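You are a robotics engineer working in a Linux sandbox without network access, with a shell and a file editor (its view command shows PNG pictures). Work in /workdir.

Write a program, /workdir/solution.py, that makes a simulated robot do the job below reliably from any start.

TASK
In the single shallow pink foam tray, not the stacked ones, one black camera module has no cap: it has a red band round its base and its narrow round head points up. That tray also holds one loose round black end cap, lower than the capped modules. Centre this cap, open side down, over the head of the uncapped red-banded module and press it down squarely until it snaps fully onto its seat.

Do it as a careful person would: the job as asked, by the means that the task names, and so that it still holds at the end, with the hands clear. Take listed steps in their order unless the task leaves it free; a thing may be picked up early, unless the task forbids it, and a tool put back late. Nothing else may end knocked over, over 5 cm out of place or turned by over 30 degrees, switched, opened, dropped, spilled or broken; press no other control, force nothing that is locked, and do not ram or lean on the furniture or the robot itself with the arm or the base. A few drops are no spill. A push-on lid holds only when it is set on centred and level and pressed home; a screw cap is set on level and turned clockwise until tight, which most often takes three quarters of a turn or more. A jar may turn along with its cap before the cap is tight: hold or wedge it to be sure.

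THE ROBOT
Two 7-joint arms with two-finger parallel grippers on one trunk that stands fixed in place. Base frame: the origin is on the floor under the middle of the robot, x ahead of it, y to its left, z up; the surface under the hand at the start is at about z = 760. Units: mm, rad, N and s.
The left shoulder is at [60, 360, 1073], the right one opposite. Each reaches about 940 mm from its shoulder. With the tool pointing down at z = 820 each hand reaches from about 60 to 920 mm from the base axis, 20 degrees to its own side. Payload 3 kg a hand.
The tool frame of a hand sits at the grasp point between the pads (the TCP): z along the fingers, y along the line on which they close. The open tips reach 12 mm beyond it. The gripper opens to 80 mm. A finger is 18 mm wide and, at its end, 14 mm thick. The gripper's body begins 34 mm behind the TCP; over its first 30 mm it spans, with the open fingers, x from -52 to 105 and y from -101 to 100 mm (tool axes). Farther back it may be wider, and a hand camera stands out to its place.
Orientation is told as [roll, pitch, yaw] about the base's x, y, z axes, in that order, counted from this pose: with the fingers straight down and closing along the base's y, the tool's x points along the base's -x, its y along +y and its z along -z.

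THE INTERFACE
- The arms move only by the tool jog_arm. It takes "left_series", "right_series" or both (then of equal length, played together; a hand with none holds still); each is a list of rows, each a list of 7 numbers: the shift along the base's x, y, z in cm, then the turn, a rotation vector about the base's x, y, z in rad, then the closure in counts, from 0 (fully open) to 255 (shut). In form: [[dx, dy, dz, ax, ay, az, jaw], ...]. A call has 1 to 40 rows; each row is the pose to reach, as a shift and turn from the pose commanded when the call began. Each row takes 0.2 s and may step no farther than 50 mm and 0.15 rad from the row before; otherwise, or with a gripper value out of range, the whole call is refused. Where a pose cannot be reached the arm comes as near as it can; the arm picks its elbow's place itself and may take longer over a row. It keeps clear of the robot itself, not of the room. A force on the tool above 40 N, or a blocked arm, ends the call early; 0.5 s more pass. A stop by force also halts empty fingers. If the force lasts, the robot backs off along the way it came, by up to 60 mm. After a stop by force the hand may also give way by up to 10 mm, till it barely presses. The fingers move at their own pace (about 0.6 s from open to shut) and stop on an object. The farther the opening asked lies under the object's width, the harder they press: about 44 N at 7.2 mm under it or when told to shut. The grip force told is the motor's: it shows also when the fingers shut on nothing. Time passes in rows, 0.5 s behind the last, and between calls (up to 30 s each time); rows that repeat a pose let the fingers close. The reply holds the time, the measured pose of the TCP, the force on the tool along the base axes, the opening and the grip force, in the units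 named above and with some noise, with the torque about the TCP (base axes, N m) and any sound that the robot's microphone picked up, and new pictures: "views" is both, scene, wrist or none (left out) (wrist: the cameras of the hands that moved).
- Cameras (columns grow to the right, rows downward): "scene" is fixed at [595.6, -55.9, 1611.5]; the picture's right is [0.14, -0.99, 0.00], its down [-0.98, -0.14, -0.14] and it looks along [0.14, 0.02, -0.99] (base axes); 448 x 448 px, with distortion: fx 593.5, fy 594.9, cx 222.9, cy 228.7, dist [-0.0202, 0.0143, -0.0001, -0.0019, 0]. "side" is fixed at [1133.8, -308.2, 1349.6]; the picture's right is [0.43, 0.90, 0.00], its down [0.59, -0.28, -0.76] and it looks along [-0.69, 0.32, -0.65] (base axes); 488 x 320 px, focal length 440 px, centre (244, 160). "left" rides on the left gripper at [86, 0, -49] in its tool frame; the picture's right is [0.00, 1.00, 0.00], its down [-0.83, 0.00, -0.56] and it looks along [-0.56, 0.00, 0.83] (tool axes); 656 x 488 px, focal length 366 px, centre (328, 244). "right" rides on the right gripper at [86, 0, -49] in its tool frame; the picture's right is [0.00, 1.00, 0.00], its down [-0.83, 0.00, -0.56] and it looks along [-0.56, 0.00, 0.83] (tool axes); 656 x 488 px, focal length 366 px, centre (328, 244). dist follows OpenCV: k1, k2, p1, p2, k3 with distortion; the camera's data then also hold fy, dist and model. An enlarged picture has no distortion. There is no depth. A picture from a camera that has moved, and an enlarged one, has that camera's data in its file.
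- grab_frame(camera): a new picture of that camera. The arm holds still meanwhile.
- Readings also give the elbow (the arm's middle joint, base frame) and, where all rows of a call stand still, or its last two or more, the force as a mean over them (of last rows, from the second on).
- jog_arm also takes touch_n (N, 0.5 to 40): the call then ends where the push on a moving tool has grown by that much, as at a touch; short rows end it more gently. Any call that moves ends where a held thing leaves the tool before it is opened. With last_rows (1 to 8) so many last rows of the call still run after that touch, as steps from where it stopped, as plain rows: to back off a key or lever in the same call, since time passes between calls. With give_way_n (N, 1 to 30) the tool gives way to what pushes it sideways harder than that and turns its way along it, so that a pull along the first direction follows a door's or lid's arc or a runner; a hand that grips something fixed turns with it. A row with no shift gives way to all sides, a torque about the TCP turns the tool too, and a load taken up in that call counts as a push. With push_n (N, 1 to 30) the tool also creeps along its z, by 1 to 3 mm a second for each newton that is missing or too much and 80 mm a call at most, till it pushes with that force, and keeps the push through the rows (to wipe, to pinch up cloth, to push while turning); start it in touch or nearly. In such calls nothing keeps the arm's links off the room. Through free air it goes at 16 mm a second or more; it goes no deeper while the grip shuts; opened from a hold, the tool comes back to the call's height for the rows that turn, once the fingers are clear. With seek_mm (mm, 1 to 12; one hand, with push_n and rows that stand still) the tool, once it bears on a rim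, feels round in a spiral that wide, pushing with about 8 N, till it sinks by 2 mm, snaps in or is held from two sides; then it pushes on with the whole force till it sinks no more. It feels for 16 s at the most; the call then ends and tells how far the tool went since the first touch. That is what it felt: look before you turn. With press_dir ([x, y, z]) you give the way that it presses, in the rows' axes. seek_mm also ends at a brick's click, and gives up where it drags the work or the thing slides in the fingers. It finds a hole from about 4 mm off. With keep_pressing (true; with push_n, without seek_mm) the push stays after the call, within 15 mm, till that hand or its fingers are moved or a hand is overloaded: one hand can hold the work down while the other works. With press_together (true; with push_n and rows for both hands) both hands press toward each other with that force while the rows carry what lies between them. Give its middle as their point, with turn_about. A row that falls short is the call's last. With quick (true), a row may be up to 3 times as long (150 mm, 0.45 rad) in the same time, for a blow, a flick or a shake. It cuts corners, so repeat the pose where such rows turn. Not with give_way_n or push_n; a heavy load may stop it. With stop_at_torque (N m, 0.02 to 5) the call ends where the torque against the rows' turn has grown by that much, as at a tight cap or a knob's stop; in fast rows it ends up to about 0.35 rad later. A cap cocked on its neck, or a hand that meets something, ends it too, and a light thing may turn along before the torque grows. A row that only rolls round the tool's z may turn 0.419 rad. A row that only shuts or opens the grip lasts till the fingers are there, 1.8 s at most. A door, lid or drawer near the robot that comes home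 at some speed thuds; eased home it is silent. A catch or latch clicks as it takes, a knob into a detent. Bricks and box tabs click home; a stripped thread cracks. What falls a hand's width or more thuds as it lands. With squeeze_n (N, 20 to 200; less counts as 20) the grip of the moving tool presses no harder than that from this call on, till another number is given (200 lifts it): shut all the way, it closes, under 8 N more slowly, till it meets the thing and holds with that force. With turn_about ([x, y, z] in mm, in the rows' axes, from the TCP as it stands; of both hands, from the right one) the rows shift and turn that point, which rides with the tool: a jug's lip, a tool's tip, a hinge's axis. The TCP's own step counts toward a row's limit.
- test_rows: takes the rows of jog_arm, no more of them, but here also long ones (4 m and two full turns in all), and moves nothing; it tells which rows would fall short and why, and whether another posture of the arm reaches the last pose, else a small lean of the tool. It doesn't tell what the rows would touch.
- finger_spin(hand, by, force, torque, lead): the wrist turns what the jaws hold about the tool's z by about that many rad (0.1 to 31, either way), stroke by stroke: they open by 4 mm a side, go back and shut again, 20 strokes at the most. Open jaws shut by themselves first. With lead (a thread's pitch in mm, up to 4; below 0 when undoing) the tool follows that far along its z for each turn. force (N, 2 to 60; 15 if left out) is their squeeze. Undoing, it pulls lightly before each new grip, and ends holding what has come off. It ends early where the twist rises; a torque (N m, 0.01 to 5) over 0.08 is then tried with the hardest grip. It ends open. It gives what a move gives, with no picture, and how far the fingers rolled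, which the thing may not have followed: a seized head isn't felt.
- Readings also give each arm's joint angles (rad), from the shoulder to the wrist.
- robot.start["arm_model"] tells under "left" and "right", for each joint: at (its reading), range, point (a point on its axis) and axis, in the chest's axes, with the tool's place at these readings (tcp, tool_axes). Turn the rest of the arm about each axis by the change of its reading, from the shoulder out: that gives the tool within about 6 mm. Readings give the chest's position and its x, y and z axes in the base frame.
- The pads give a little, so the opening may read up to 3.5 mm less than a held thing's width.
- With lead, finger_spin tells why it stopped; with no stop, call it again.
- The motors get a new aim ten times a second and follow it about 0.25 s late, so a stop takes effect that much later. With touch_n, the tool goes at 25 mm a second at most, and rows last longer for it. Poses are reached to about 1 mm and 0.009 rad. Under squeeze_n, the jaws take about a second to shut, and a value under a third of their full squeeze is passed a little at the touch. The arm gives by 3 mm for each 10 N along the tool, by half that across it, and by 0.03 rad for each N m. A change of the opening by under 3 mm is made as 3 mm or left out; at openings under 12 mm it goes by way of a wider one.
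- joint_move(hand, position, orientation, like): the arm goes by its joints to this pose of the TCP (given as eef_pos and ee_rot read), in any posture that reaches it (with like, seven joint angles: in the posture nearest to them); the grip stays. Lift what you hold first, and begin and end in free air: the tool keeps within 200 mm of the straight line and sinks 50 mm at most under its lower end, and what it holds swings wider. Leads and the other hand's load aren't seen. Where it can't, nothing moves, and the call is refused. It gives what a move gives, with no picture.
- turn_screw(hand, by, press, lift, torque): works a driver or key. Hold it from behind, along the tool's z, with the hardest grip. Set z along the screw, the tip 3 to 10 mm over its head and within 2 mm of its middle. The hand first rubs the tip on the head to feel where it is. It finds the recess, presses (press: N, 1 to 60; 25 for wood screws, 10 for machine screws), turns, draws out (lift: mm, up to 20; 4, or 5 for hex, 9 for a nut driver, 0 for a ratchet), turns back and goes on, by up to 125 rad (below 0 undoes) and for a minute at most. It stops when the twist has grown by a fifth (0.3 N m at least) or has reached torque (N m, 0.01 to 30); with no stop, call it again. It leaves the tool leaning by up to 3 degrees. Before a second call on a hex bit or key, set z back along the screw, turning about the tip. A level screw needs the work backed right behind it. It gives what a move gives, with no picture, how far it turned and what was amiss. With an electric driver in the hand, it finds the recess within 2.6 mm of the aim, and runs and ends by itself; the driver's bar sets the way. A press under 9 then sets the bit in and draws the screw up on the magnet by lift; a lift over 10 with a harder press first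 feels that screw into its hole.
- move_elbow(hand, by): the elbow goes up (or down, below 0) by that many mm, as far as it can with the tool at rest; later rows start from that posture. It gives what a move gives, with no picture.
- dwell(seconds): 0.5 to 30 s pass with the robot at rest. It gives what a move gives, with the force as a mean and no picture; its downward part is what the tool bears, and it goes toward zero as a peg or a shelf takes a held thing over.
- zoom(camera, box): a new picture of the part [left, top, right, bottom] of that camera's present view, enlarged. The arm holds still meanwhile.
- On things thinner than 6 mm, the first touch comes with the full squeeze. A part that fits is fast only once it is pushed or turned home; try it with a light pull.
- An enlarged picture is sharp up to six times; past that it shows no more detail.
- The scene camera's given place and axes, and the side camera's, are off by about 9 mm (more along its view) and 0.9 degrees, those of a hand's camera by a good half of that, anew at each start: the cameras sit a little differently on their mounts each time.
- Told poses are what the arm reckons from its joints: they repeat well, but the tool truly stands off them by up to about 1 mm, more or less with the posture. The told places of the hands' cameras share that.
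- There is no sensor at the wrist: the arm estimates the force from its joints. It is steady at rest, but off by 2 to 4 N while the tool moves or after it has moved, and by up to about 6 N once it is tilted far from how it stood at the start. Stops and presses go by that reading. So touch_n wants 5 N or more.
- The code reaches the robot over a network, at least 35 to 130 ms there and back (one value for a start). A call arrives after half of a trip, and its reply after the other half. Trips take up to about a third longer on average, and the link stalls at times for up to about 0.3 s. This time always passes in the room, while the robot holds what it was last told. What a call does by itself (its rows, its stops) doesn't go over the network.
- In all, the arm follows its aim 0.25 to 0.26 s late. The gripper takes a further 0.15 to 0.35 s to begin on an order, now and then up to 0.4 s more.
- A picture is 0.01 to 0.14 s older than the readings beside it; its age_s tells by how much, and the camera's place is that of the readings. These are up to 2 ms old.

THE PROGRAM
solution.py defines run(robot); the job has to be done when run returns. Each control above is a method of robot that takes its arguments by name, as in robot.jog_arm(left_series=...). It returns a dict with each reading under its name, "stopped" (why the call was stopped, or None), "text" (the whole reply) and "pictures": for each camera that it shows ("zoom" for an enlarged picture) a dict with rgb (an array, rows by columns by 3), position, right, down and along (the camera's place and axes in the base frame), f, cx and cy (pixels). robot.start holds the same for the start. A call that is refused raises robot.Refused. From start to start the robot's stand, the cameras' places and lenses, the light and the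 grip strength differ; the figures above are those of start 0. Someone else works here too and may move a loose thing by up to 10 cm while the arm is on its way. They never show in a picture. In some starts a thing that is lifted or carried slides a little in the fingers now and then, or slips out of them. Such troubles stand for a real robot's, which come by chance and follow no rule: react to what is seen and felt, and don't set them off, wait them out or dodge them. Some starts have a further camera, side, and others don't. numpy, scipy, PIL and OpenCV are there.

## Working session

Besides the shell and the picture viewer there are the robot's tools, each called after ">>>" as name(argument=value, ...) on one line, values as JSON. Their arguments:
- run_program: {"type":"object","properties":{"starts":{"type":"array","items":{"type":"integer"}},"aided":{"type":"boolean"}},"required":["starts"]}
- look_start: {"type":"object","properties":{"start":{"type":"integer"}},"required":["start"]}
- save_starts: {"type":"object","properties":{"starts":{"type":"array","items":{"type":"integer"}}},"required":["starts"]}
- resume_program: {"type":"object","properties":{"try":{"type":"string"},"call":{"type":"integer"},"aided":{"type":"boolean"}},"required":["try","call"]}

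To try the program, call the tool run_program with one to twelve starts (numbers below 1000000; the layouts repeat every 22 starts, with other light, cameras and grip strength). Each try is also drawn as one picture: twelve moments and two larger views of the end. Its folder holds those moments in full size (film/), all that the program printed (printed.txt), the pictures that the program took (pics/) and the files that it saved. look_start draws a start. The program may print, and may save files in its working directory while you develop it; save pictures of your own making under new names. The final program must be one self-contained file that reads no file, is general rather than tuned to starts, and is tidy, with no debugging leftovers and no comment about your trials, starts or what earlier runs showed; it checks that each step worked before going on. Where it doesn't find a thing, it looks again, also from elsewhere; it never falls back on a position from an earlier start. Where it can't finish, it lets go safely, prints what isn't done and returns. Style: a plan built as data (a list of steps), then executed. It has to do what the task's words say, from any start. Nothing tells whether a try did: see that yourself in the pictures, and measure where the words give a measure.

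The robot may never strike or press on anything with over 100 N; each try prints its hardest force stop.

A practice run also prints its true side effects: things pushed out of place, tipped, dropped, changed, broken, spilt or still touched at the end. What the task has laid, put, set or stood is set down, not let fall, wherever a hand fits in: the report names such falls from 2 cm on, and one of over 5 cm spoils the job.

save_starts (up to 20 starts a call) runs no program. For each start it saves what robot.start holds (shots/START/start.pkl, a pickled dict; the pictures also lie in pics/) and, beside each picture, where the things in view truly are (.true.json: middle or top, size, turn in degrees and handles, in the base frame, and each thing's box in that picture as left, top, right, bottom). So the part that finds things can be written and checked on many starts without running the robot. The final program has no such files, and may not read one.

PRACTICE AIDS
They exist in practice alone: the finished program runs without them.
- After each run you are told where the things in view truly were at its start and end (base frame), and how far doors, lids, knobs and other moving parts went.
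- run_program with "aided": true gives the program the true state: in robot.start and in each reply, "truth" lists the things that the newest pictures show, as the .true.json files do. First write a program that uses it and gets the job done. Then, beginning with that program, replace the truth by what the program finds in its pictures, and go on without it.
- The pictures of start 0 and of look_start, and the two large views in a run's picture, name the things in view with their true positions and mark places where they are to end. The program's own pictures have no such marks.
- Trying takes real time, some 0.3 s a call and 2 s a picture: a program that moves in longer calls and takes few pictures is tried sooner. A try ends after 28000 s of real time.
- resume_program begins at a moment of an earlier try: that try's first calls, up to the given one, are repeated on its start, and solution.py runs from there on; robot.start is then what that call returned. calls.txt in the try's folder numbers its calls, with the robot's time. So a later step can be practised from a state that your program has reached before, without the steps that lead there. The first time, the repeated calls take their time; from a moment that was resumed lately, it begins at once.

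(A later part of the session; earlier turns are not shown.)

>>> run_program(starts=[12,13,16,17], aided=true)

```text
start 12: the program ran to its end; ended at 112 s after 80 calls; force stops 0; side effects: none; picture: runs/032_start12/film.png
truly, at the start (base frame, mm): red-banded reject module middle [790.0, -50.0, 778.0], turned -90.0 degrees; round cap middle [757.0, -201.0, 785.0], turned 80.0 degrees; camera module middle [757.0, -201.0, 778.0], turned 80.0 degrees; round cap middle [789.0, -203.0, 785.0], turned -140.0 degrees; round cap middle [764.0, -166.0, 785.0], turned -150.0 degrees; camera module middle [789.0, -203.0, 778.0], turned -140.0 degrees; camera module middle [764.0, -166.0, 778.0], turned -150.0 degrees; camera module middle [878.0, -286.0, 823.0], turned -97.0 degrees; camera module middle [878.0, -319.0, 823.0], turned -81.0 degrees; round cap middle [798.0, -158.0, 785.0], turned -145.0 degrees; camera module middle [877.0, -353.0, 823.0], turned -88.0 degrees; camera module middle [798.0, -158.0, 778.0], turned -145.0 degrees; camera module middle [876.0, -386.0, 823.0], turned -84.0 degrees; camera module middle [877.0, -420.0, 823.0], turned -87.0 degrees; camera module middle [911.0, -319.0, 823.0], turned -90.0 degrees; camera module middle [912.0, -286.0, 823.0], turned -93.0 degrees
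truly, at the end (base frame, mm): red-banded reject module middle [791.0, -49.0, 778.0], turned -90.0 degrees; round cap middle [791.0, -49.0, 785.0], turned -97.0 degrees; round cap middle [798.0, -158.0, 785.0], turned -145.0 degrees; round cap middle [764.0, -166.0, 785.0], turned -150.0 degrees; camera module middle [798.0, -158.0, 778.0], turned -145.0 degrees; camera module middle [764.0, -166.0, 778.0], turned -150.0 degrees; round cap middle [757.0, -201.0, 785.0], turned 80.0 degrees; round cap middle [789.0, -203.0, 785.0], turned -140.0 degrees; camera module middle [757.0, -201.0, 778.0], turned 80.0 degrees; camera module middle [789.0, -203.0, 778.0], turned -140.0 degrees; foam work tray middle [931.0, -51.0, 774.0], turned -90.0 degrees; camera module middle [878.0, -286.0, 823.0], turned -97.0 degrees; camera module middle [912.0, -286.0, 823.0], turned -93.0 degrees; camera module middle [878.0, -319.0, 823.0], turned -81.0 degrees; camera module middle [945.0, -286.0, 823.0], turned -93.0 degrees; camera module middle [911.0, -319.0, 823.0], turned -90.0 degrees
scenario ('drop_end', -30, 0, 28)
LANDED [([790.0, -50.0, 778.0], 0), ([762.0, -62.0, 774.0], 0)]
could not centre the cap and set it over the head: the cap slipped out of the fingers
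cap +0.5 mm over its seat, tilted 0.2 degrees, snap heard
done: the cap is snapped onto the red-banded module

start 13: the program ran to its end; ended at 184 s after 132 calls; force stops 0; side effects: none; picture: runs/032_start13/film.png
truly, at the start (base frame, mm): red-banded reject module middle [790.0, -50.0, 778.0], turned -90.0 degrees; round cap middle [757.0, -201.0, 785.0], turned 80.0 degrees; camera module middle [757.0, -201.0, 778.0], turned 80.0 degrees; round cap middle [764.0, -166.0, 785.0], turned -150.0 degrees; round cap middle [789.0, -203.0, 785.0], turned -140.0 degrees; camera module middle [764.0, -166.0, 778.0], turned -150.0 degrees; camera module middle [789.0, -203.0, 778.0], turned -140.0 degrees; round cap middle [798.0, -158.0, 785.0], turned -145.0 degrees; camera module middle [798.0, -158.0, 778.0], turned -145.0 degrees; camera module middle [878.0, -286.0, 823.0], turned -97.0 degrees; camera module middle [878.0, -319.0, 823.0], turned -81.0 degrees; camera module middle [877.0, -353.0, 823.0], turned -88.0 degrees; camera module middle [876.0, -386.0, 823.0], turned -84.0 degrees; camera module middle [877.0, -420.0, 823.0], turned -87.0 degrees; camera module middle [911.0, -319.0, 823.0], turned -90.0 degrees; camera module middle [876.0, -454.0, 823.0], turned -93.0 degrees
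truly, at the end (base frame, mm): red-banded reject module middle [836.0, -121.0, 778.0], turned -88.0 degrees; round cap middle [798.0, -158.0, 785.0], turned -145.0 degrees; round cap middle [836.0, -121.0, 785.0], turned -124.0 degrees; round cap middle [764.0, -166.0, 785.0], turned -150.0 degrees; camera module middle [798.0, -158.0, 778.0], turned -145.0 degrees; round cap middle [789.0, -203.0, 785.0], turned -140.0 degrees; camera module middle [764.0, -166.0, 778.0], turned -150.0 degrees; round cap middle [757.0, -201.0, 785.0], turned 80.0 degrees; camera module middle [789.0, -203.0, 778.0], turned -140.0 degrees; camera module middle [757.0, -201.0, 778.0], turned 80.0 degrees; camera module middle [878.0, -286.0, 823.0], turned -97.0 degrees; camera module middle [912.0, -286.0, 823.0], turned -93.0 degrees; foam work tray middle [931.0, -51.0, 774.0], turned -90.0 degrees; camera module middle [878.0, -319.0, 823.0], turned -81.0 degrees; camera module middle [945.0, -286.0, 823.0], turned -93.0 degrees; camera module middle [911.0, -319.0, 823.0], turned -90.0 degrees
scenario ('drop_end', -30, 0, 28)
LANDED [([790.0, -50.0, 778.0], 0), ([763.0, -33.0, 774.0], 0)]
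could not centre the cap and set it over the head: the cap slipped out of the fingers
could not carry the cap to the module: the module is no longer where it was
could not keep to this arm: the other arm is nearer to them
cap -0.2 mm over its seat, tilted 0.7 degrees, snap heard
done: the cap is snapped onto the red-banded module

start 16: the program ran to its end; ended at 123 s after 84 calls; force stops 0; side effects: none; picture: runs/032_start16/film.png
truly, at the start (base frame, mm): red-banded reject module middle [790.0, -50.0, 778.0], turned -90.0 degrees; round cap middle [757.0, -201.0, 785.0], turned 80.0 degrees; camera module middle [757.0, -201.0, 778.0], turned 80.0 degrees; round cap middle [764.0, -166.0, 785.0], turned -150.0 degrees; camera module middle [764.0, -166.0, 778.0], turned -150.0 degrees; round cap middle [789.0, -203.0, 785.0], turned -140.0 degrees; camera module middle [789.0, -203.0, 778.0], turned -140.0 degrees; round cap middle [798.0, -158.0, 785.0], turned -145.0 degrees; camera module middle [798.0, -158.0, 778.0], turned -145.0 degrees; camera module middle [878.0, -286.0, 823.0], turned -97.0 degrees; camera module middle [878.0, -319.0, 823.0], turned -81.0 degrees; camera module middle [877.0, -353.0, 823.0], turned -88.0 degrees; round cap middle [800.0, 40.0, 774.0], turned -90.0 degrees; camera module middle [876.0, -386.0, 823.0], turned -84.0 degrees
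truly, at the end (base frame, mm): red-banded reject module middle [791.0, -50.0, 778.0], turned -90.0 degrees; round cap middle [791.0, -50.0, 785.0], turned -53.0 degrees; round cap middle [764.0, -166.0, 785.0], turned -150.0 degrees; round cap middle [798.0, -158.0, 785.0], turned -145.0 degrees; camera module middle [764.0, -166.0, 778.0], turned -150.0 degrees; camera module middle [798.0, -158.0, 778.0], turned -145.0 degrees; round cap middle [757.0, -201.0, 785.0], turned 80.0 degrees; round cap middle [789.0, -203.0, 785.0], turned -140.0 degrees; camera module middle [757.0, -201.0, 778.0], turned 80.0 degrees; camera module middle [789.0, -203.0, 778.0], turned -140.0 degrees; foam work tray middle [931.0, -51.0, 774.0], turned -90.0 degrees; camera module middle [878.0, -286.0, 823.0], turned -97.0 degrees; camera module middle [912.0, -286.0, 823.0], turned -93.0 degrees; camera module middle [878.0, -319.0, 823.0], turned -81.0 degrees; camera module middle [945.0, -286.0, 823.0], turned -92.0 degrees; camera module middle [911.0, -319.0, 823.0], turned -90.0 degrees
scenario ('drop_end', -15, 26, 28)
LANDED [([790.0, -50.0, 778.0], 0), ([766.0, -32.0, 774.0], 0)]
could not centre the cap and set it over the head: the cap slipped out of the fingers
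cap +0.2 mm over its seat, tilted 0.3 degrees, snap heard
done: the cap is snapped onto the red-banded module

start 17: the program ran to its end; ended at 552 s after 346 calls; force stops 0; side effects: reject module/cap tipped; picture: runs/032_start17/film.png
truly, at the start (base frame, mm): red-banded reject module middle [790.0, -50.0, 778.0], turned -90.0 degrees; round cap middle [757.0, -201.0, 785.0], turned 80.0 degrees; camera module middle [757.0, -201.0, 778.0], turned 80.0 degrees; round cap middle [764.0, -166.0, 785.0], turned -150.0 degrees; camera module middle [764.0, -166.0, 778.0], turned -150.0 degrees; round cap middle [789.0, -203.0, 785.0], turned -140.0 degrees; camera module middle [789.0, -203.0, 778.0], turned -140.0 degrees; round cap middle [798.0, -158.0, 785.0], turned -145.0 degrees; camera module middle [798.0, -158.0, 778.0], turned -145.0 degrees; camera module middle [878.0, -286.0, 823.0], turned -97.0 degrees; camera module middle [878.0, -319.0, 823.0], turned -81.0 degrees; camera module middle [877.0, -353.0, 823.0], turned -88.0 degrees; camera module middle [912.0, -286.0, 823.0], turned -93.0 degrees; camera module middle [876.0, -386.0, 823.0], turned -84.0 degrees; camera module middle [911.0, -319.0, 823.0], turned -90.0 degrees; camera module middle [910.0, -354.0, 823.0], turned -90.0 degrees
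truly, at the end (base frame, mm): red-banded reject module middle [752.0, -98.0, 778.0], turned -89.0 degrees
scenario ('drop_end', -22.5, 13, 28)
LANDED [([752.0, -98.0, 778.0], 0), ([774.0, -29.0, 774.0], 0)]
could not centre the cap and set it over the head: the cap slipped out of the fingers
could not centre the cap and set it over the head: the cap sits askew in the fingers
could not centre the cap and set it over the head: the cap sits askew in the fingers
could not centre the cap and set it over the head: the cap sits askew in the fingers
could not centre the cap and set it over the head: the cap sits askew in the fingers
could not carry the cap to free floor: a move was stopped (stopped in row 7 (left hand): the held thing left the tool; the commanded pose is now the measured one)
could not carry the cap to the module: a move was stopped (stopped in row 4 (left hand): the held thing left the tool; the commanded pose is now the measured one)
could not find the module and the loose cap: the uncapped module and the loose cap were not both found
could not find the module and the loose cap: the uncapped module and the loose cap were not both found
not done: the cap is not known to be snapped onto the red-banded module
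```

```bash
cd /workdir; f=runs/032_start17/detail.txt; n=$(grep -n "askew" $f | head -1 | cut -d: -f1); sed -n "$((n-34)),${n}p" $f | grep -v "mount" | cut -c1-165; grep "STEP" $f | grep "grasp\|centre\|free\|take the" | cut -c1-130 | head -30
```

```text
#43 t72.0 l [685.2, 34.0, 999.5] [0.003, 0.002, 2.601] F [-0.4, -1.7, 0.3] w 0.0 q4 1.459   
#44 t74.0 l [711.2, -32.9, 960.0] [0.005, 0.525, 2.608] F [-0.7, -0.5, -0.3] w 0.0 q4 1.688   
     fit CAP [773.62 -29.17 769.58] tilt [0. 0.] q 0.74
     fit MOD [751.72 -98.01 767.52] tilt [0. 0.] q 0.9
STEP choose a grip [-29.  22.] [([752.0, -98.0, 778.0], 0), ([774.0, -29.0, 774.0], 0)]
STEP go over the cap [-29.  22.] [([752.0, -98.0, 778.0], 0), ([774.0, -29.0, 774.0], 0)]
#48 t77.0 l [760.2, -21.9, 895.4] [0.002, 0.388, 2.646] F [-0.1, -1.6, 0.3] w 37.9 q4 1.395   
     fit CAP [773.99 -29.03 768.2 ] tilt [0. 0.] q 0.9
#50 t79.0 l [773.7, -29.3, 812.6] [0.002, 0.388, 2.646] F [-0.4, -1.9, -0.9] w 37.9 q4 1.239   
     fit CAP [773.57 -29.33 768.42] tilt [0. 0.] q 0.88
STEP grasp the cap [-29.  22.] [([752.0, -98.0, 778.0], 0), ([774.0, -29.0, 774.0], 0)]
#52 t80.8 l [774.0, -28.6, 793.1] [0.002, 0.388, 2.646] F [-0.8, -0.1, -0.3] w 37.9 q4 1.215   
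     fit CAP [773.6  -29.1  768.24] tilt [0. 0.] q 0.91
#54 t84.5 l [773.9, -28.9, 783.0] [0.0, 0.388, 2.646] F [-0.3, 0.1, 0.3] w 37.9 q4 1.199 {'touch_n': 6}  stopped in row 15 (left hand): the force on the tool changed
#55 t86.4 l [773.5, -29.6, 784.3] [0.002, 0.388, 2.646] F [-0.1, -1.4, 0.5] w 37.9 q4 1.203   
#56 t88.4 l [773.5, -29.6, 784.3] [0.002, 0.388, 2.646] F [0.0, -1.3, 0.4] w 24.8 q4 1.203   
STEP lift the cap [-29.  22.] [([752.0, -98.0, 778.0], 0), ([774.0, -30.0, 774.0], 0)]
#57 t90.2 l [773.4, -29.7, 812.1] [0.002, 0.388, 2.648] F [0.1, -0.5, -0.3] w 24.8 q4 1.239   
     fit CAP [773.46 -30.6  797.95] tilt [-0.7  0.2] q 0.73
STEP carry the cap to the module [-29.  22.] [([752.0, -98.0, 778.0], 0), ([774.0, -30.0, 802.0], 0)]
#59 t92.2 l [741.4, -70.0, 809.8] [0.002, 0.382, 2.902] F [0.5, -0.8, -0.2] w 24.8 q4 1.257   
#60 t93.6 l [721.3, -92.0, 809.9] [0.002, 0.382, 2.902] F [-0.1, 0.0, 0.5] w 24.8 q4 1.283   
     fit MOD [751.77 -97.89 768.73] tilt [0. 0.] q 1.0
STEP centre the cap and set it over the head [-14.  22.] [([752.0, -98.0, 778.0], 0), ([721.0, -92.0, 800.0], 0)]
     fit CAP [721.15 -92.62 794.55] tilt [-1.2  0.2] q 0.43
     fit CAP [721.13 -92.6  794.49] tilt [-1.3  0.2] q 0.43
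     fit CAP [721.15 -92.62 794.55] tilt [-1.2  0.2] q 0.42
     fit CAP [721.17 -92.63 794.58] tilt [-1.3  0.3] q 0.43
PRINT could not centre the cap and set it over the head: the cap sits askew in the fingers
STEP grasp the cap [-23.  22.] [([790.0, -50.0, 778.0], 0), ([800.0, 40.0, 774.0], 0)]
STEP centre the cap and set it over the head [-29.  22.] [([752.0, -98.0, 778.0], 0), ([774.0, -29.0, 774.0], 0)]
STEP take the hand away [-29.  22.] [([752.0, -98.0, 778.0], 0), ([774.0, -29.0, 774.0], 0)]
STEP grasp the cap [-29.  22.] [([752.0, -98.0, 778.0], 0), ([774.0, -29.0, 774.0], 0)]
STEP centre the cap and set it over the head [-14.  22.] [([752.0, -98.0, 778.0], 0), ([721.0, -92.0, 800.0], 0)]
STEP carry the cap to free floor [-14.  22.] [([752.0, -98.0, 778.0], 0), ([721.0, -92.0, 800.0], 0)]
STEP take the hand away [-14.  22.] [([752.0, -98.0, 778.0], 0), ([765.0, -32.0, 774.0], 0)]
STEP grasp the cap [-29.  22.] [([752.0, -98.0, 778.0], 0), ([765.0, -32.0, 774.0], 0)]
STEP centre the cap and set it over the head [-14.  22.] [([752.0, -98.0, 778.0], 0), ([721.0, -92.0, 801.0], 0)]
STEP carry the cap to free floor [-14.  22.] [([752.0, -98.0, 778.0], 0), ([721.0, -92.0, 801.0], 0)]
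STEP take the hand away [-14.  22.] [([752.0, -98.0, 778.0], 0), ([764.0, -32.0, 774.0], 0)]
STEP grasp the cap [-29.  22.] [([752.0, -98.0, 778.0], 0), ([764.0, -32.0, 774.0], 0)]
STEP centre the cap and set it over the head [-14.  22.] [([752.0, -98.0, 778.0], 0), ([721.0, -92.0, 801.0], 2)]
STEP carry the cap to free floor [-14.  22.] [([752.0, -98.0, 778.0], 0), ([721.0, -92.0, 801.0], 2)]
STEP take the hand away [-14.  22.] [([752.0, -98.0, 778.0], 0), ([780.0, -46.0, 774.0], 0)]
STEP grasp the cap [-30.  22.] [([752.0, -98.0, 778.0], 0), ([780.0, -46.0, 774.0], 0)]
STEP centre the cap and set it over the head [-14.  22.] [([752.0, -98.0, 778.0], 0), ([721.0, -92.0, 800.0], 1)]
STEP carry the cap to free floor [-14.  22.] [([752.0, -98.0, 778.0], 0), ([721.0, -92.0, 800.0], 1)]
STEP take the hand away [-14.  22.] [([752.0, -98.0, 778.0], 0), ([782.0, -48.0, 774.0], 0)]
STEP grasp the cap [-30.  22.] [([752.0, -98.0, 778.0], 0), ([782.0, -48.0, 774.0], 0)]
STEP take the hand away [-30.  22.] [([752.0, -98.0, 778.0], 0), ([796.0, -64.0, 774.0], 180)]
STEP take the hand away [-30.  22.] [([752.0, -98.0, 778.0], 0)]
STEP take the hand away [-30.  22.] [([752.0, -98.0, 778.0], 0)]
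```

```bash
cd /workdir && wc -l main.py && sed -n 1,480p main.py
```

```text
974 main.py
"""Snap the loose end cap onto the uncapped, red-banded camera module.

The hand camera measures both parts by fitting their circular edges, and the sightings
also calibrate its mount. The hand leans outward for reach, turned round so that the
camera stays clear of the tray. PLAN, at the end of the file, lists the steps.
Units: mm, rad, N.
"""
from dataclasses import dataclass
from typing import Callable, NamedTuple

import cv2
import numpy as np
from scipy.ndimage import gaussian_filter1d, map_coordinates, maximum_filter
from scipy.optimize import least_squares
from scipy.spatial.transform import Rotation

UP = np.array([0.0, 0.0, 1.0])
TOOL_DOWN = Rotation.from_matrix(np.diag([-1.0, 1.0, -1.0]))

TABLE = 760.0
FLOOR_GUESS = TABLE + 8  # the tray's floor, until the fingers have felt it

# Heights over the tray's floor
HEAD_TOP = 19.5          # of the uncapped module
SEAT = 11.0              # foot of a cap that is home
CAP_HEIGHT = 10.8
CLUTTER = 22.0           # capped modules and the tray's rim
CARRY = 28.0             # foot of the carried cap

STAND_OFF = 30.0         # from the module's axis, where the carried cap is clear of it
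RIM_WIDTH = 20.0
BAND_RADIUS = 12.67
TIP_LENGTH = 12.0        # of the fingers beyond the tool's point
TIP_HALF_WIDTH = 9.0
OPENING = 38.0           # of the fingers beside the cap
SHUT = 255

LOOK_HEIGHT = TABLE + 240    # of the tool when it looks over the tray
EASY_REACH = 865.0           # from the shoulder, in plan
HELD_PRESS = 16              # with more, the cap would slide in the fingers
FINGERTIP_PRESSES = (20, 28)
ROUNDS = 8

# Choices, each list in the order in which it is tried
SWEEP = [(800, 0), (800, 200), (620, 0), (620, 200)]    # places to search: ahead, to the arm's own side
LEANS = np.radians([22, 18, 26, 30, 14, 34, 38, 42, 10, 5, 0])
SWINGS = np.radians([0, -10, 10, -20, 20, -30, 30, -45, -60, -75, -90])
ASIDES = 0.35 * np.array([(0, 0), (0, 0), (0, 0), (1, 0), (-1, 0), (0, 1), (0, -1), (0, 0),
                          (1.5, 1.5), (-1.5, -1.5), (1.5, -1.5), (-1.5, 1.5)])


@dataclass(frozen=True)
class Shape:
    """A round part: the circles (radius, height, weight) at which the picture turns
    redder outward, and the cylinders (radius, foot, top) that can hide them."""
    rings: tuple
    solids: tuple


CAP = Shape(rings=((12.2, 0.0, 0.4), (12.2, 7.07, 1.0), (10.14, CAP_HEIGHT, 1.0)),
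            solids=((12.18, 0.0, 7.07), (10.12, 7.07, CAP_HEIGHT)))
MODULE = Shape(rings=((BAND_RADIUS, 7.7, 1.0),), solids=((12.15, 0.0, 9.0), (10.6, 9.0, HEAD_TOP)))


class Setback(Exception):
    """A step did not work; the job goes on from a fresh look."""


def unit(v):
    return v / np.linalg.norm(v, axis=-1, keepdims=True)


def apart(a, b):
    """Distance in plan."""
    return np.linalg.norm(np.subtract(a, b)[..., :2], axis=-1)


def ahead(heading):
    return np.stack([np.cos(heading), np.sin(heading), np.zeros_like(heading)], axis=-1)


def at_height(point, z):
    return np.r_[point[:2], z]


def jaw_for(width):
    return SHUT * (1 - width / 80)


def tipped(axis):
    """The shortest turn that takes the vertical to this axis."""
    return Rotation.from_rotvec(np.cross(UP, axis) / np.sinc(np.arccos(min(axis[2], 1.0)) / np.pi))


# ------------------------------------------------------------------------------ pictures

def mounted(told, mount):
    """A camera's told place and axes, corrected by a shift and a turn in its own axes."""
    position, axes = told
    return position + axes @ mount[:3], axes @ Rotation.from_rotvec(mount[3:]).as_matrix()


def told_place(picture):
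    axes = np.column_stack([picture[key] for key in ("right", "down", "along")])
    return np.array(picture["position"], float), Rotation.from_matrix(axes).as_matrix()


class View:
    """A picture, freed of distortion, with its camera."""

    def __init__(self, picture, mount=np.zeros(6)):
        self.rgb, self.f = np.ascontiguousarray(picture["rgb"]), picture["f"]
        self.centre = np.array([picture["cx"], picture["cy"]])
        if "dist" in picture:
            lens, ideal = (np.array([[self.f, 0, self.centre[0]], [0, fy, self.centre[1]], [0, 0, 1]])
                           for fy in (picture["fy"], self.f))
            self.rgb = cv2.undistort(self.rgb, lens, np.array(picture["dist"], float), None, ideal)
        self.told = told_place(picture)
        self.position, self.axes = mounted(self.told, mount)
        self.redness = self.rgb[..., 0].astype(np.float32) - self.rgb[..., 1]

    def local(self, points):
        return (points - self.position) @ self.axes

    def project(self, points):
        local = self.local(points)
        return self.centre + self.f * local[..., :2] / np.maximum(local[..., 2:], 1.0)

    def px_per_mm(self, point):
        return self.f / self.local(point)[2]

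    def sample(self, image, points, outside):
        pixels = self.project(points) - 0.5
        return map_coordinates(image, [pixels[..., 1], pixels[..., 0]], order=1, cval=outside)

    def foam(self, points):
        """Masks of the points that show pink foam and of those in the picture at all."""
        reddish = np.append(self.redness[self.redness > 25], 60)
        overexposed = self.rgb[..., 0] > 244
        threshold = np.where(overexposed, 10, 0.4 * np.percentile(reddish, 80))
        excess = self.sample(self.redness - threshold, points, np.nan)
        return excess > 0, np.isfinite(excess)


def level_grid(middle, z, half, cell):
    steps = np.arange(-half, half + 1, cell)
    x, y = np.meshgrid(middle[0] + steps, middle[1] + steps, indexing="ij")
    return np.dstack([x, y, np.full_like(x, z)])


def dark_spots(view, floor):
    """Feet of the part-sized dark spots on pink foam, the most isolated first."""
    cell = 2.0
    grid = level_grid((650.0, 0.0), floor + SEAT, 600, cell)
    foam, seen = view.foam(grid)
    radius = cv2.distanceTransform((seen & ~foam).astype(np.uint8), cv2.DIST_L2, 5) * cell
    radius = cv2.GaussianBlur(radius, (0, 0), 1.0)
    ring = 28 * ahead(np.arange(24) * np.pi / 12)
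    spots = []
    for middle in grid[(radius == maximum_filter(radius, 9)) & (radius > 5) & (radius < 17)]:
        share = view.foam(middle + ring)[0].mean()
        if share > 0.4 and all(apart(middle, other) > 15 for _, other in spots):
            spots.append((share, middle - SEAT * UP))
    return [foot for _, foot in sorted(spots, key=lambda spot: -spot[0])]


# ------------------------------------------------------------------------- ring fitting

@dataclass
class Fit:
    foot: np.ndarray     # middle of the part's underside
    axis: np.ndarray
    quality: float       # share of the ring points that lie on an edge

    @property
    def good(self):
        return self.quality > 0.45

    @property
    def tilt(self):
        return tipped(self.axis).magnitude()


def hidden(points, eye, solids):
    """Which points lie behind the upright cylinders, which stand on the origin."""
    ray = (eye - points) / (eye - points)[:, 2:]
    behind = np.zeros(len(points), bool)
    for radius, foot, top in solids:
        for height in np.linspace(foot, top, 16):
            rise = height - points[:, 2]
            behind |= (rise > 0.3) & (apart(points + rise[:, None] * ray, 0) < radius + 0.02 * rise)
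    return behind


def outline(view, shape, foot, axis, count, cover):
    """The visible ring points in the part's axes, their outward normals in the picture and
    their weights. cover is the foot of a cap that hides some of them, or None."""
    radial = np.tile(ahead(np.arange(count) * 2 * np.pi / count), (len(shape.rings), 1))
    radius, height, weight = np.repeat(np.array(shape.rings), count, axis=0).T
    points, turn = radial * radius[:, None] + UP * height[:, None], tipped(axis)
    world = foot + turn.apply(points)
    seen = ~hidden(points, turn.inv().apply(view.position - foot), shape.solids)
    if cover is not None:
        seen &= ~hidden(world - cover, view.position - cover, ((12.7, 0.0, 11.0),))
    pixels = view.project(world)
    along = unit(view.project(world + 0.1 * turn.apply(np.cross(UP, radial))) - pixels)
    normals = np.column_stack([-along[:, 1], along[:, 0]])
    outward = view.project(world + 0.1 * turn.apply(radial)) - pixels
    normals *= np.sign(np.sum(normals * outward, axis=1))[:, None]
    return points[seen], normals[seen], weight[seen]


def search(view, shape, guess, axis, across, deep, cover):
    """The place near the guess at which the rings best match the picture's slopes."""
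    points, normals, weight = outline(view, shape, guess, axis, 48, cover)
    points, scale = points @ tipped(axis).as_matrix().T, view.px_per_mm(guess)
    slope = np.dstack(np.gradient(cv2.GaussianBlur(view.redness, (0, 0), 0.3 * scale))[::-1]) * scale
    slope = np.pad(slope / (np.linalg.norm(slope, axis=2, keepdims=True) + 15), ((1, 1), (1, 1), (0, 0)))
    ray = unit(guess - view.position)
    first = unit(np.cross(ray, view.axes[:, 1]))
    steps = np.arange(-across, across + 0.1, 0.5)
    plane = guess + (steps[:, None, None] * first + steps[:, None] * np.cross(ray, first)).reshape(-1, 3)
    top, place = -np.inf, guess
    for depth in np.linspace(-deep, deep, 2 * int(np.ceil(deep * scale / (0.025 * view.f))) + 1):
        pixels = view.project((plane + depth * ray)[:, None] + points).astype(int) + 1
        found = slope[pixels[..., 1].clip(0, len(slope) - 1), pixels[..., 0].clip(0, slope.shape[1] - 1)]
        score = (found * normals).sum(axis=2) @ weight
        if score.max() > top:
            top, place = score.max(), plane[score.argmax()] + depth * ray
    return place


def find_edges(view, pixels, normals, scale, width):
    """For each pixel: how far along its normal the redness rises most, and whether it does."""
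    steps = np.arange(-width * scale - 2, width * scale + 2.1, 0.5)
    along = np.column_stack([-normals[:, 1], normals[:, 0]])[:, None, None]
    grid = (pixels[:, None, None] - 0.5 + steps[:, None, None] * normals[:, None, None]
            + np.linspace(-0.25, 0.25, 5)[:, None] * scale * along)
    profile = map_coordinates(view.redness, [grid[..., 1], grid[..., 0]], order=1, cval=np.nan).mean(axis=2)
    rise = np.nan_to_num(gaussian_filter1d(profile, 2.5, axis=1, order=1, mode="nearest"))
    rows = np.arange(len(pixels))
    peak = (rise * np.exp(-0.5 * (steps / (width * scale)) ** 2)).argmax(axis=1).clip(2, len(steps) - 3)
    peak += np.stack([rise[rows, peak + k] for k in (-1, 0, 1)]).argmax(axis=0) - 1
    before, top, after = (rise[rows, peak + k] for k in (-1, 0, 1))
    offset = steps[peak] + 0.25 * (before - after) / np.minimum(before - 2 * top + after, -1e-6)
    return offset, (top >= before) & (top >= after) & (top > 0.5)


def fit_part(view, shape, guess, across=4.0, deep=4.0, axis=None, cover=None):
    """Fit the part's rings to the picture. With an axis the tilt is fitted too, starting
    from that; with deep = 0 the part keeps the height of the guess."""
    free = [0, 1] + ([2] if deep else []) + ([] if axis is None else [3, 4])
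    axis = UP if axis is None else axis
    foot = search(view, shape, guess, axis, across, deep, cover)
    if not deep:
        foot = foot + (foot - view.position) * (guess[2] - foot[2]) / (foot[2] - view.position[2])
    state, scale, quality = np.r_[foot, axis[:2] / axis[2]], view.px_per_mm(foot), 0.0

    def pose(values):
        full = state.copy()
        full[free] = values
        return full[:3], unit(np.r_[full[3:], 1.0])

    def misfit(values):
        at, up = pose(values)
        errors = view.project(at + tipped(up).apply(points)) - edges
        return np.sum(errors * normals, axis=1)[found] / scale

    for width in (0.8, 0.5, 0.35, 0.25):
        points, normals, weight = outline(view, shape, foot, axis, 120, cover)
        pixels = view.project(foot + points @ tipped(axis).as_matrix().T)
        offset, found = find_edges(view, pixels, normals, scale, width)
        if found.sum() < 12:
            return Fit(foot, axis, 0.0)
        edges = pixels + offset[:, None] * normals
        state[free] = least_squares(lambda values: misfit(values) * weight[found], state[free],
                                    loss="cauchy", f_scale=width / 5, x_scale="jac", max_nfev=15).x
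        foot, axis = pose(state[free])
        if np.linalg.norm(foot - guess) > 2 * (across + deep) + 3:
            return Fit(guess, UP, 0.0)
        quality = weight[found][np.abs(misfit(state[free])) < 0.12].sum() / weight.sum()
    return Fit(foot, axis, quality)


def best(fits):
    return max(fits, key=lambda fit: fit.quality)


def fit_tilted_cap(view, guess, across, deep):
    """The best fit of a cap that may lean to any side."""
    fits = [fit_part(view, CAP, guess, across, deep, axis=UP)]
    if fits[0].quality < 0.55:
        fits += [fit_part(view, CAP, guess, across, deep, axis=unit(UP + slant * ahead(heading)))
                 for slant in (0.17, 0.38) for heading in np.arange(6) * np.pi / 3]
    return best(fits)


def band_share(view, foot):
    """How much of the side that faces the camera is a deeper red than the foam around it."""
    facing = np.arctan2(*(view.position - foot)[1::-1])
    heights = np.linspace(2, 6, 5)[:, None, None] * UP
    band = foot + BAND_RADIUS * ahead(facing + np.linspace(-0.8, 0.8, 25)) + heights
    around = foot + 17 * ahead(facing + np.linspace(-1.6, 1.6, 25))
    red, green = (view.rgb[..., k].astype(np.float32) + 8 for k in (0, 1))
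    paleness = np.nanmedian(view.sample(green / red, around, 0.5))
    redness = np.nanmedian(view.sample(view.redness, around, 80))
    return np.mean((view.sample(green / red, band, 1) < 0.7 * paleness)
                   & (view.sample(view.redness, band, 0) > 0.55 * redness))


# -------------------------------------------------------------------------------- robot

class Arm:
    """Moves of one arm. Rows count from the pose last commanded, which is kept as the aim.
    A turn is counted from the fingers-down pose, as the robot tells it."""

    def __init__(self, robot, side):
        self.robot, self.side, self.reply, self.jaw = robot, side, robot.start, 0.0
        self.aim, self.aim_turn, self.heard = self.position, self.turn, ""
        self.inward = 1 if side == "right" else -1
        model = robot.start["arm_model"][side]
        shoulder, elbow, wrist = (np.array(model["point"][k]) for k in (1, 3, 4))
        self.shoulder = shoulder + robot.start["chest position"]
        self.span = np.linalg.norm(elbow - shoulder) + np.linalg.norm(wrist - elbow)
        wrist = np.array(model["tool_axes"]) @ (wrist - model["tcp"])
        self.wrist_back, self.wrist_aside = -wrist[2], np.hypot(*wrist[:2])

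    def read(self, name):
        return np.array(self.reply[f"{self.side}_{name}"], float)

    @property
    def position(self):
        return self.read("eef_pos")

    @property
    def turn(self):
        return Rotation.from_euler("xyz", self.read("ee_rot"))

    @property
    def holds(self):
        return self.jaw == SHUT and self.read("grip_width") > 8

    def bearing(self, point):
        return np.arctan2(*(point - self.shoulder)[1::-1])

    def reaches(self, position, turn):
        axis = (turn * TOOL_DOWN).apply(UP)
        flange = position - self.wrist_back * axis - self.shoulder
        stretch = np.hypot(flange @ axis, np.linalg.norm(np.cross(flange, axis)) - self.wrist_aside)
        return stretch < self.span - 7

    def angles(self, turn):
        """Roll, pitch and yaw, the yaw counted the way round that the wrist can go."""
        roll, pitch, yaw = turn.as_euler("xyz")
        return np.array([roll, pitch, self.inward * ((self.inward * yaw + 1.2) % (2 * np.pi) - 1.2)])

    def jog(self, positions, turns=None, **options):
        """Through these poses, one a row; tells why that was stopped, or None."""
        rows = np.zeros((len(positions), 7))
        rows[:, :3], rows[:, 6] = (positions - self.aim) / 10, self.jaw
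        if turns is not None:
            rows[:, 3:6] = (turns * self.aim_turn.inv()).as_rotvec()
        self.reply = self.robot.jog_arm(**{f"{self.side}_series": rows.tolist()}, **options)
        self.heard += str(self.reply.get("heard") or "")
        self.aim, self.aim_turn = positions[-1], self.aim_turn if turns is None else turns[-1]
        if self.reply["stopped"] or "push_n" in options or np.linalg.norm(self.position - self.aim) > 5:
            self.aim, self.aim_turn = self.position, self.turn
        return self.reply["stopped"]

    def glide(self, positions, turns=None):
        if self.jog(positions, turns):
            raise Setback(f"a move was stopped ({self.reply['stopped']})")

    def move(self, position, turn=None, step=35.0):
        """Through free air, in a straight line; without a turn the hand keeps its own.
        It takes several goes for a long way, and after a press, which leaves the commanded pose deep."""
        for _ in range(5):
            first = self.angles(self.aim_turn)
            last = first if turn is None else self.angles(turn)
            shift, swing = position - self.aim, last - first
            count = np.ceil(max(np.linalg.norm(shift) / step, np.linalg.norm(swing) / 0.12, 1))
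            parts = np.minimum(np.arange(1, count + 3) / count, 1)[:22, None]
            turns = None if turn is None else Rotation.from_euler("xyz", first + parts * swing)
            self.glide(self.aim + parts * shift, turns)
            if parts[-1] == 1 and np.linalg.norm(self.position - position) < 5:
                return
        raise Setback("the arm fell short of its aim")

    def stand_upright(self, position, yaw=None):
        """Fingers straight down: only so has the wrist the reach to turn right round."""
        self.move(position, Rotation.from_euler("z", self.angles(self.aim_turn)[2] if yaw is None else yaw))

    def hop(self, shift):
        """A fine move. The arm ignores tiny steps, so it rises a little and comes down anew."""
        top = np.r_[shift[:2], max(shift[2], 0) + 4]
        self.glide(self.aim + np.array([top * UP, top, top, (top + shift) / 2, shift, shift]))

    def feel_down(self, depth, force):
        """Straight down and slowly; tells whether a touch ended it."""
        parts = np.linspace(0, 1, np.clip(int(np.ceil(depth)), 1, 40) + 1)[1:, None]
        return self.jog(self.aim - depth * parts * UP, touch_n=force) is not None

    def stand_still(self, rows=5, **options):
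        self.jog(np.tile(self.aim, (rows, 1)), **options)

    def press_down(self, force):
        self.stand_still(8, push_n=force, press_dir=[0, 0, -1])

    def set_opening(self, width):
        self.jaw = jaw_for(width)
        self.stand_still()


class HandCamera:
    """An arm's camera, with a mount that is calibrated from sightings of parts at rest."""

    def __init__(self, arm):
        self.arm, self.mount, self.sightings, self.places = arm, np.zeros(6), [], []
        self.floor, self.floor_doubt, self.on_floor = FLOOR_GUESS, 4.0, []
        picture = arm.robot.start["pictures"][arm.side]
        position, axes = told_place(picture)
        self.offset = arm.turn.inv().apply(position - arm.position)
        self.axes = arm.turn.inv().as_matrix() @ axes
        self.f, self.centre = picture["f"], np.array([picture["cx"], picture["cy"]])
        self.size = np.array(picture["rgb"].shape[1::-1])

    def place(self):
        turn = self.arm.turn
        told = self.arm.position + turn.apply(self.offset), turn.as_matrix() @ self.axes
        return mounted(told, self.mount)

    def whole(self):
        return View(self.arm.robot.grab_frame(camera=self.arm.side)["pictures"][self.arm.side], self.mount)

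    def close_up(self, feet, margin):
        """An enlarged picture of the parts that stand on these feet."""
        position, axes = self.place()
        local = (np.atleast_2d(feet) + 7 * UP - position) @ axes
        scale = self.f / np.maximum(local[:, 2:], 1.0)
        pixels = self.centre + scale * local[:, :2]
        low, high = (pixels - margin * scale).min(axis=0), (pixels + margin * scale).max(axis=0)
        half = self.size / 2 * np.clip(((high - low) / self.size).max(), 1 / 6, 1)
        middle = np.clip((low + high) / 2, half, self.size - half)
        box = [int(round(value)) for value in (*(middle - half), *(middle + half))]
        return View(self.arm.robot.zoom(camera=self.arm.side, box=box)["pictures"]["zoom"], self.mount)

    def note(self, view, foot, index=None, on_floor=False):
        """Take a sighting into the calibration: of the place with that index, or of a new one."""
        if index is None:
            index = len(self.places)
            self.places.append(foot)
            self.on_floor += [index] if on_floor else []
        self.sightings.append((index, view.told, view.local(foot)))
        self.calibrate()
        return index

    def note_floor(self, height, index):
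        """Take into the calibration that the fingers felt the floor of this place at this height."""
        self.floor, self.floor_doubt = height, 0.1
        self.on_floor.append(index)
        self.calibrate()

    def calibrate(self):
        def misfit(values):
            mount, places = values[:6], values[6:].reshape(-1, 3)
            off_floor = places[self.on_floor, 2] - self.floor
            errors = [mount[:3] / 6, mount[3:] / 0.01, off_floor / self.floor_doubt]
            for index, told, local in self.sightings:
                position, axes = mounted(told, mount)
                error = position + axes @ local - places[index]
                errors.append(error / (0.1 + 0.0015 * np.linalg.norm(local)))
            return np.concatenate(errors)

        values = least_squares(misfit, np.r_[self.mount, np.ravel(self.places)], loss="soft_l1",
                               f_scale=2.0, x_scale="jac").x
        self.mount, self.places = values[:6], list(values[6:].reshape(-1, 3))


# ----------------------------------------------------------------------- room for the hand
```

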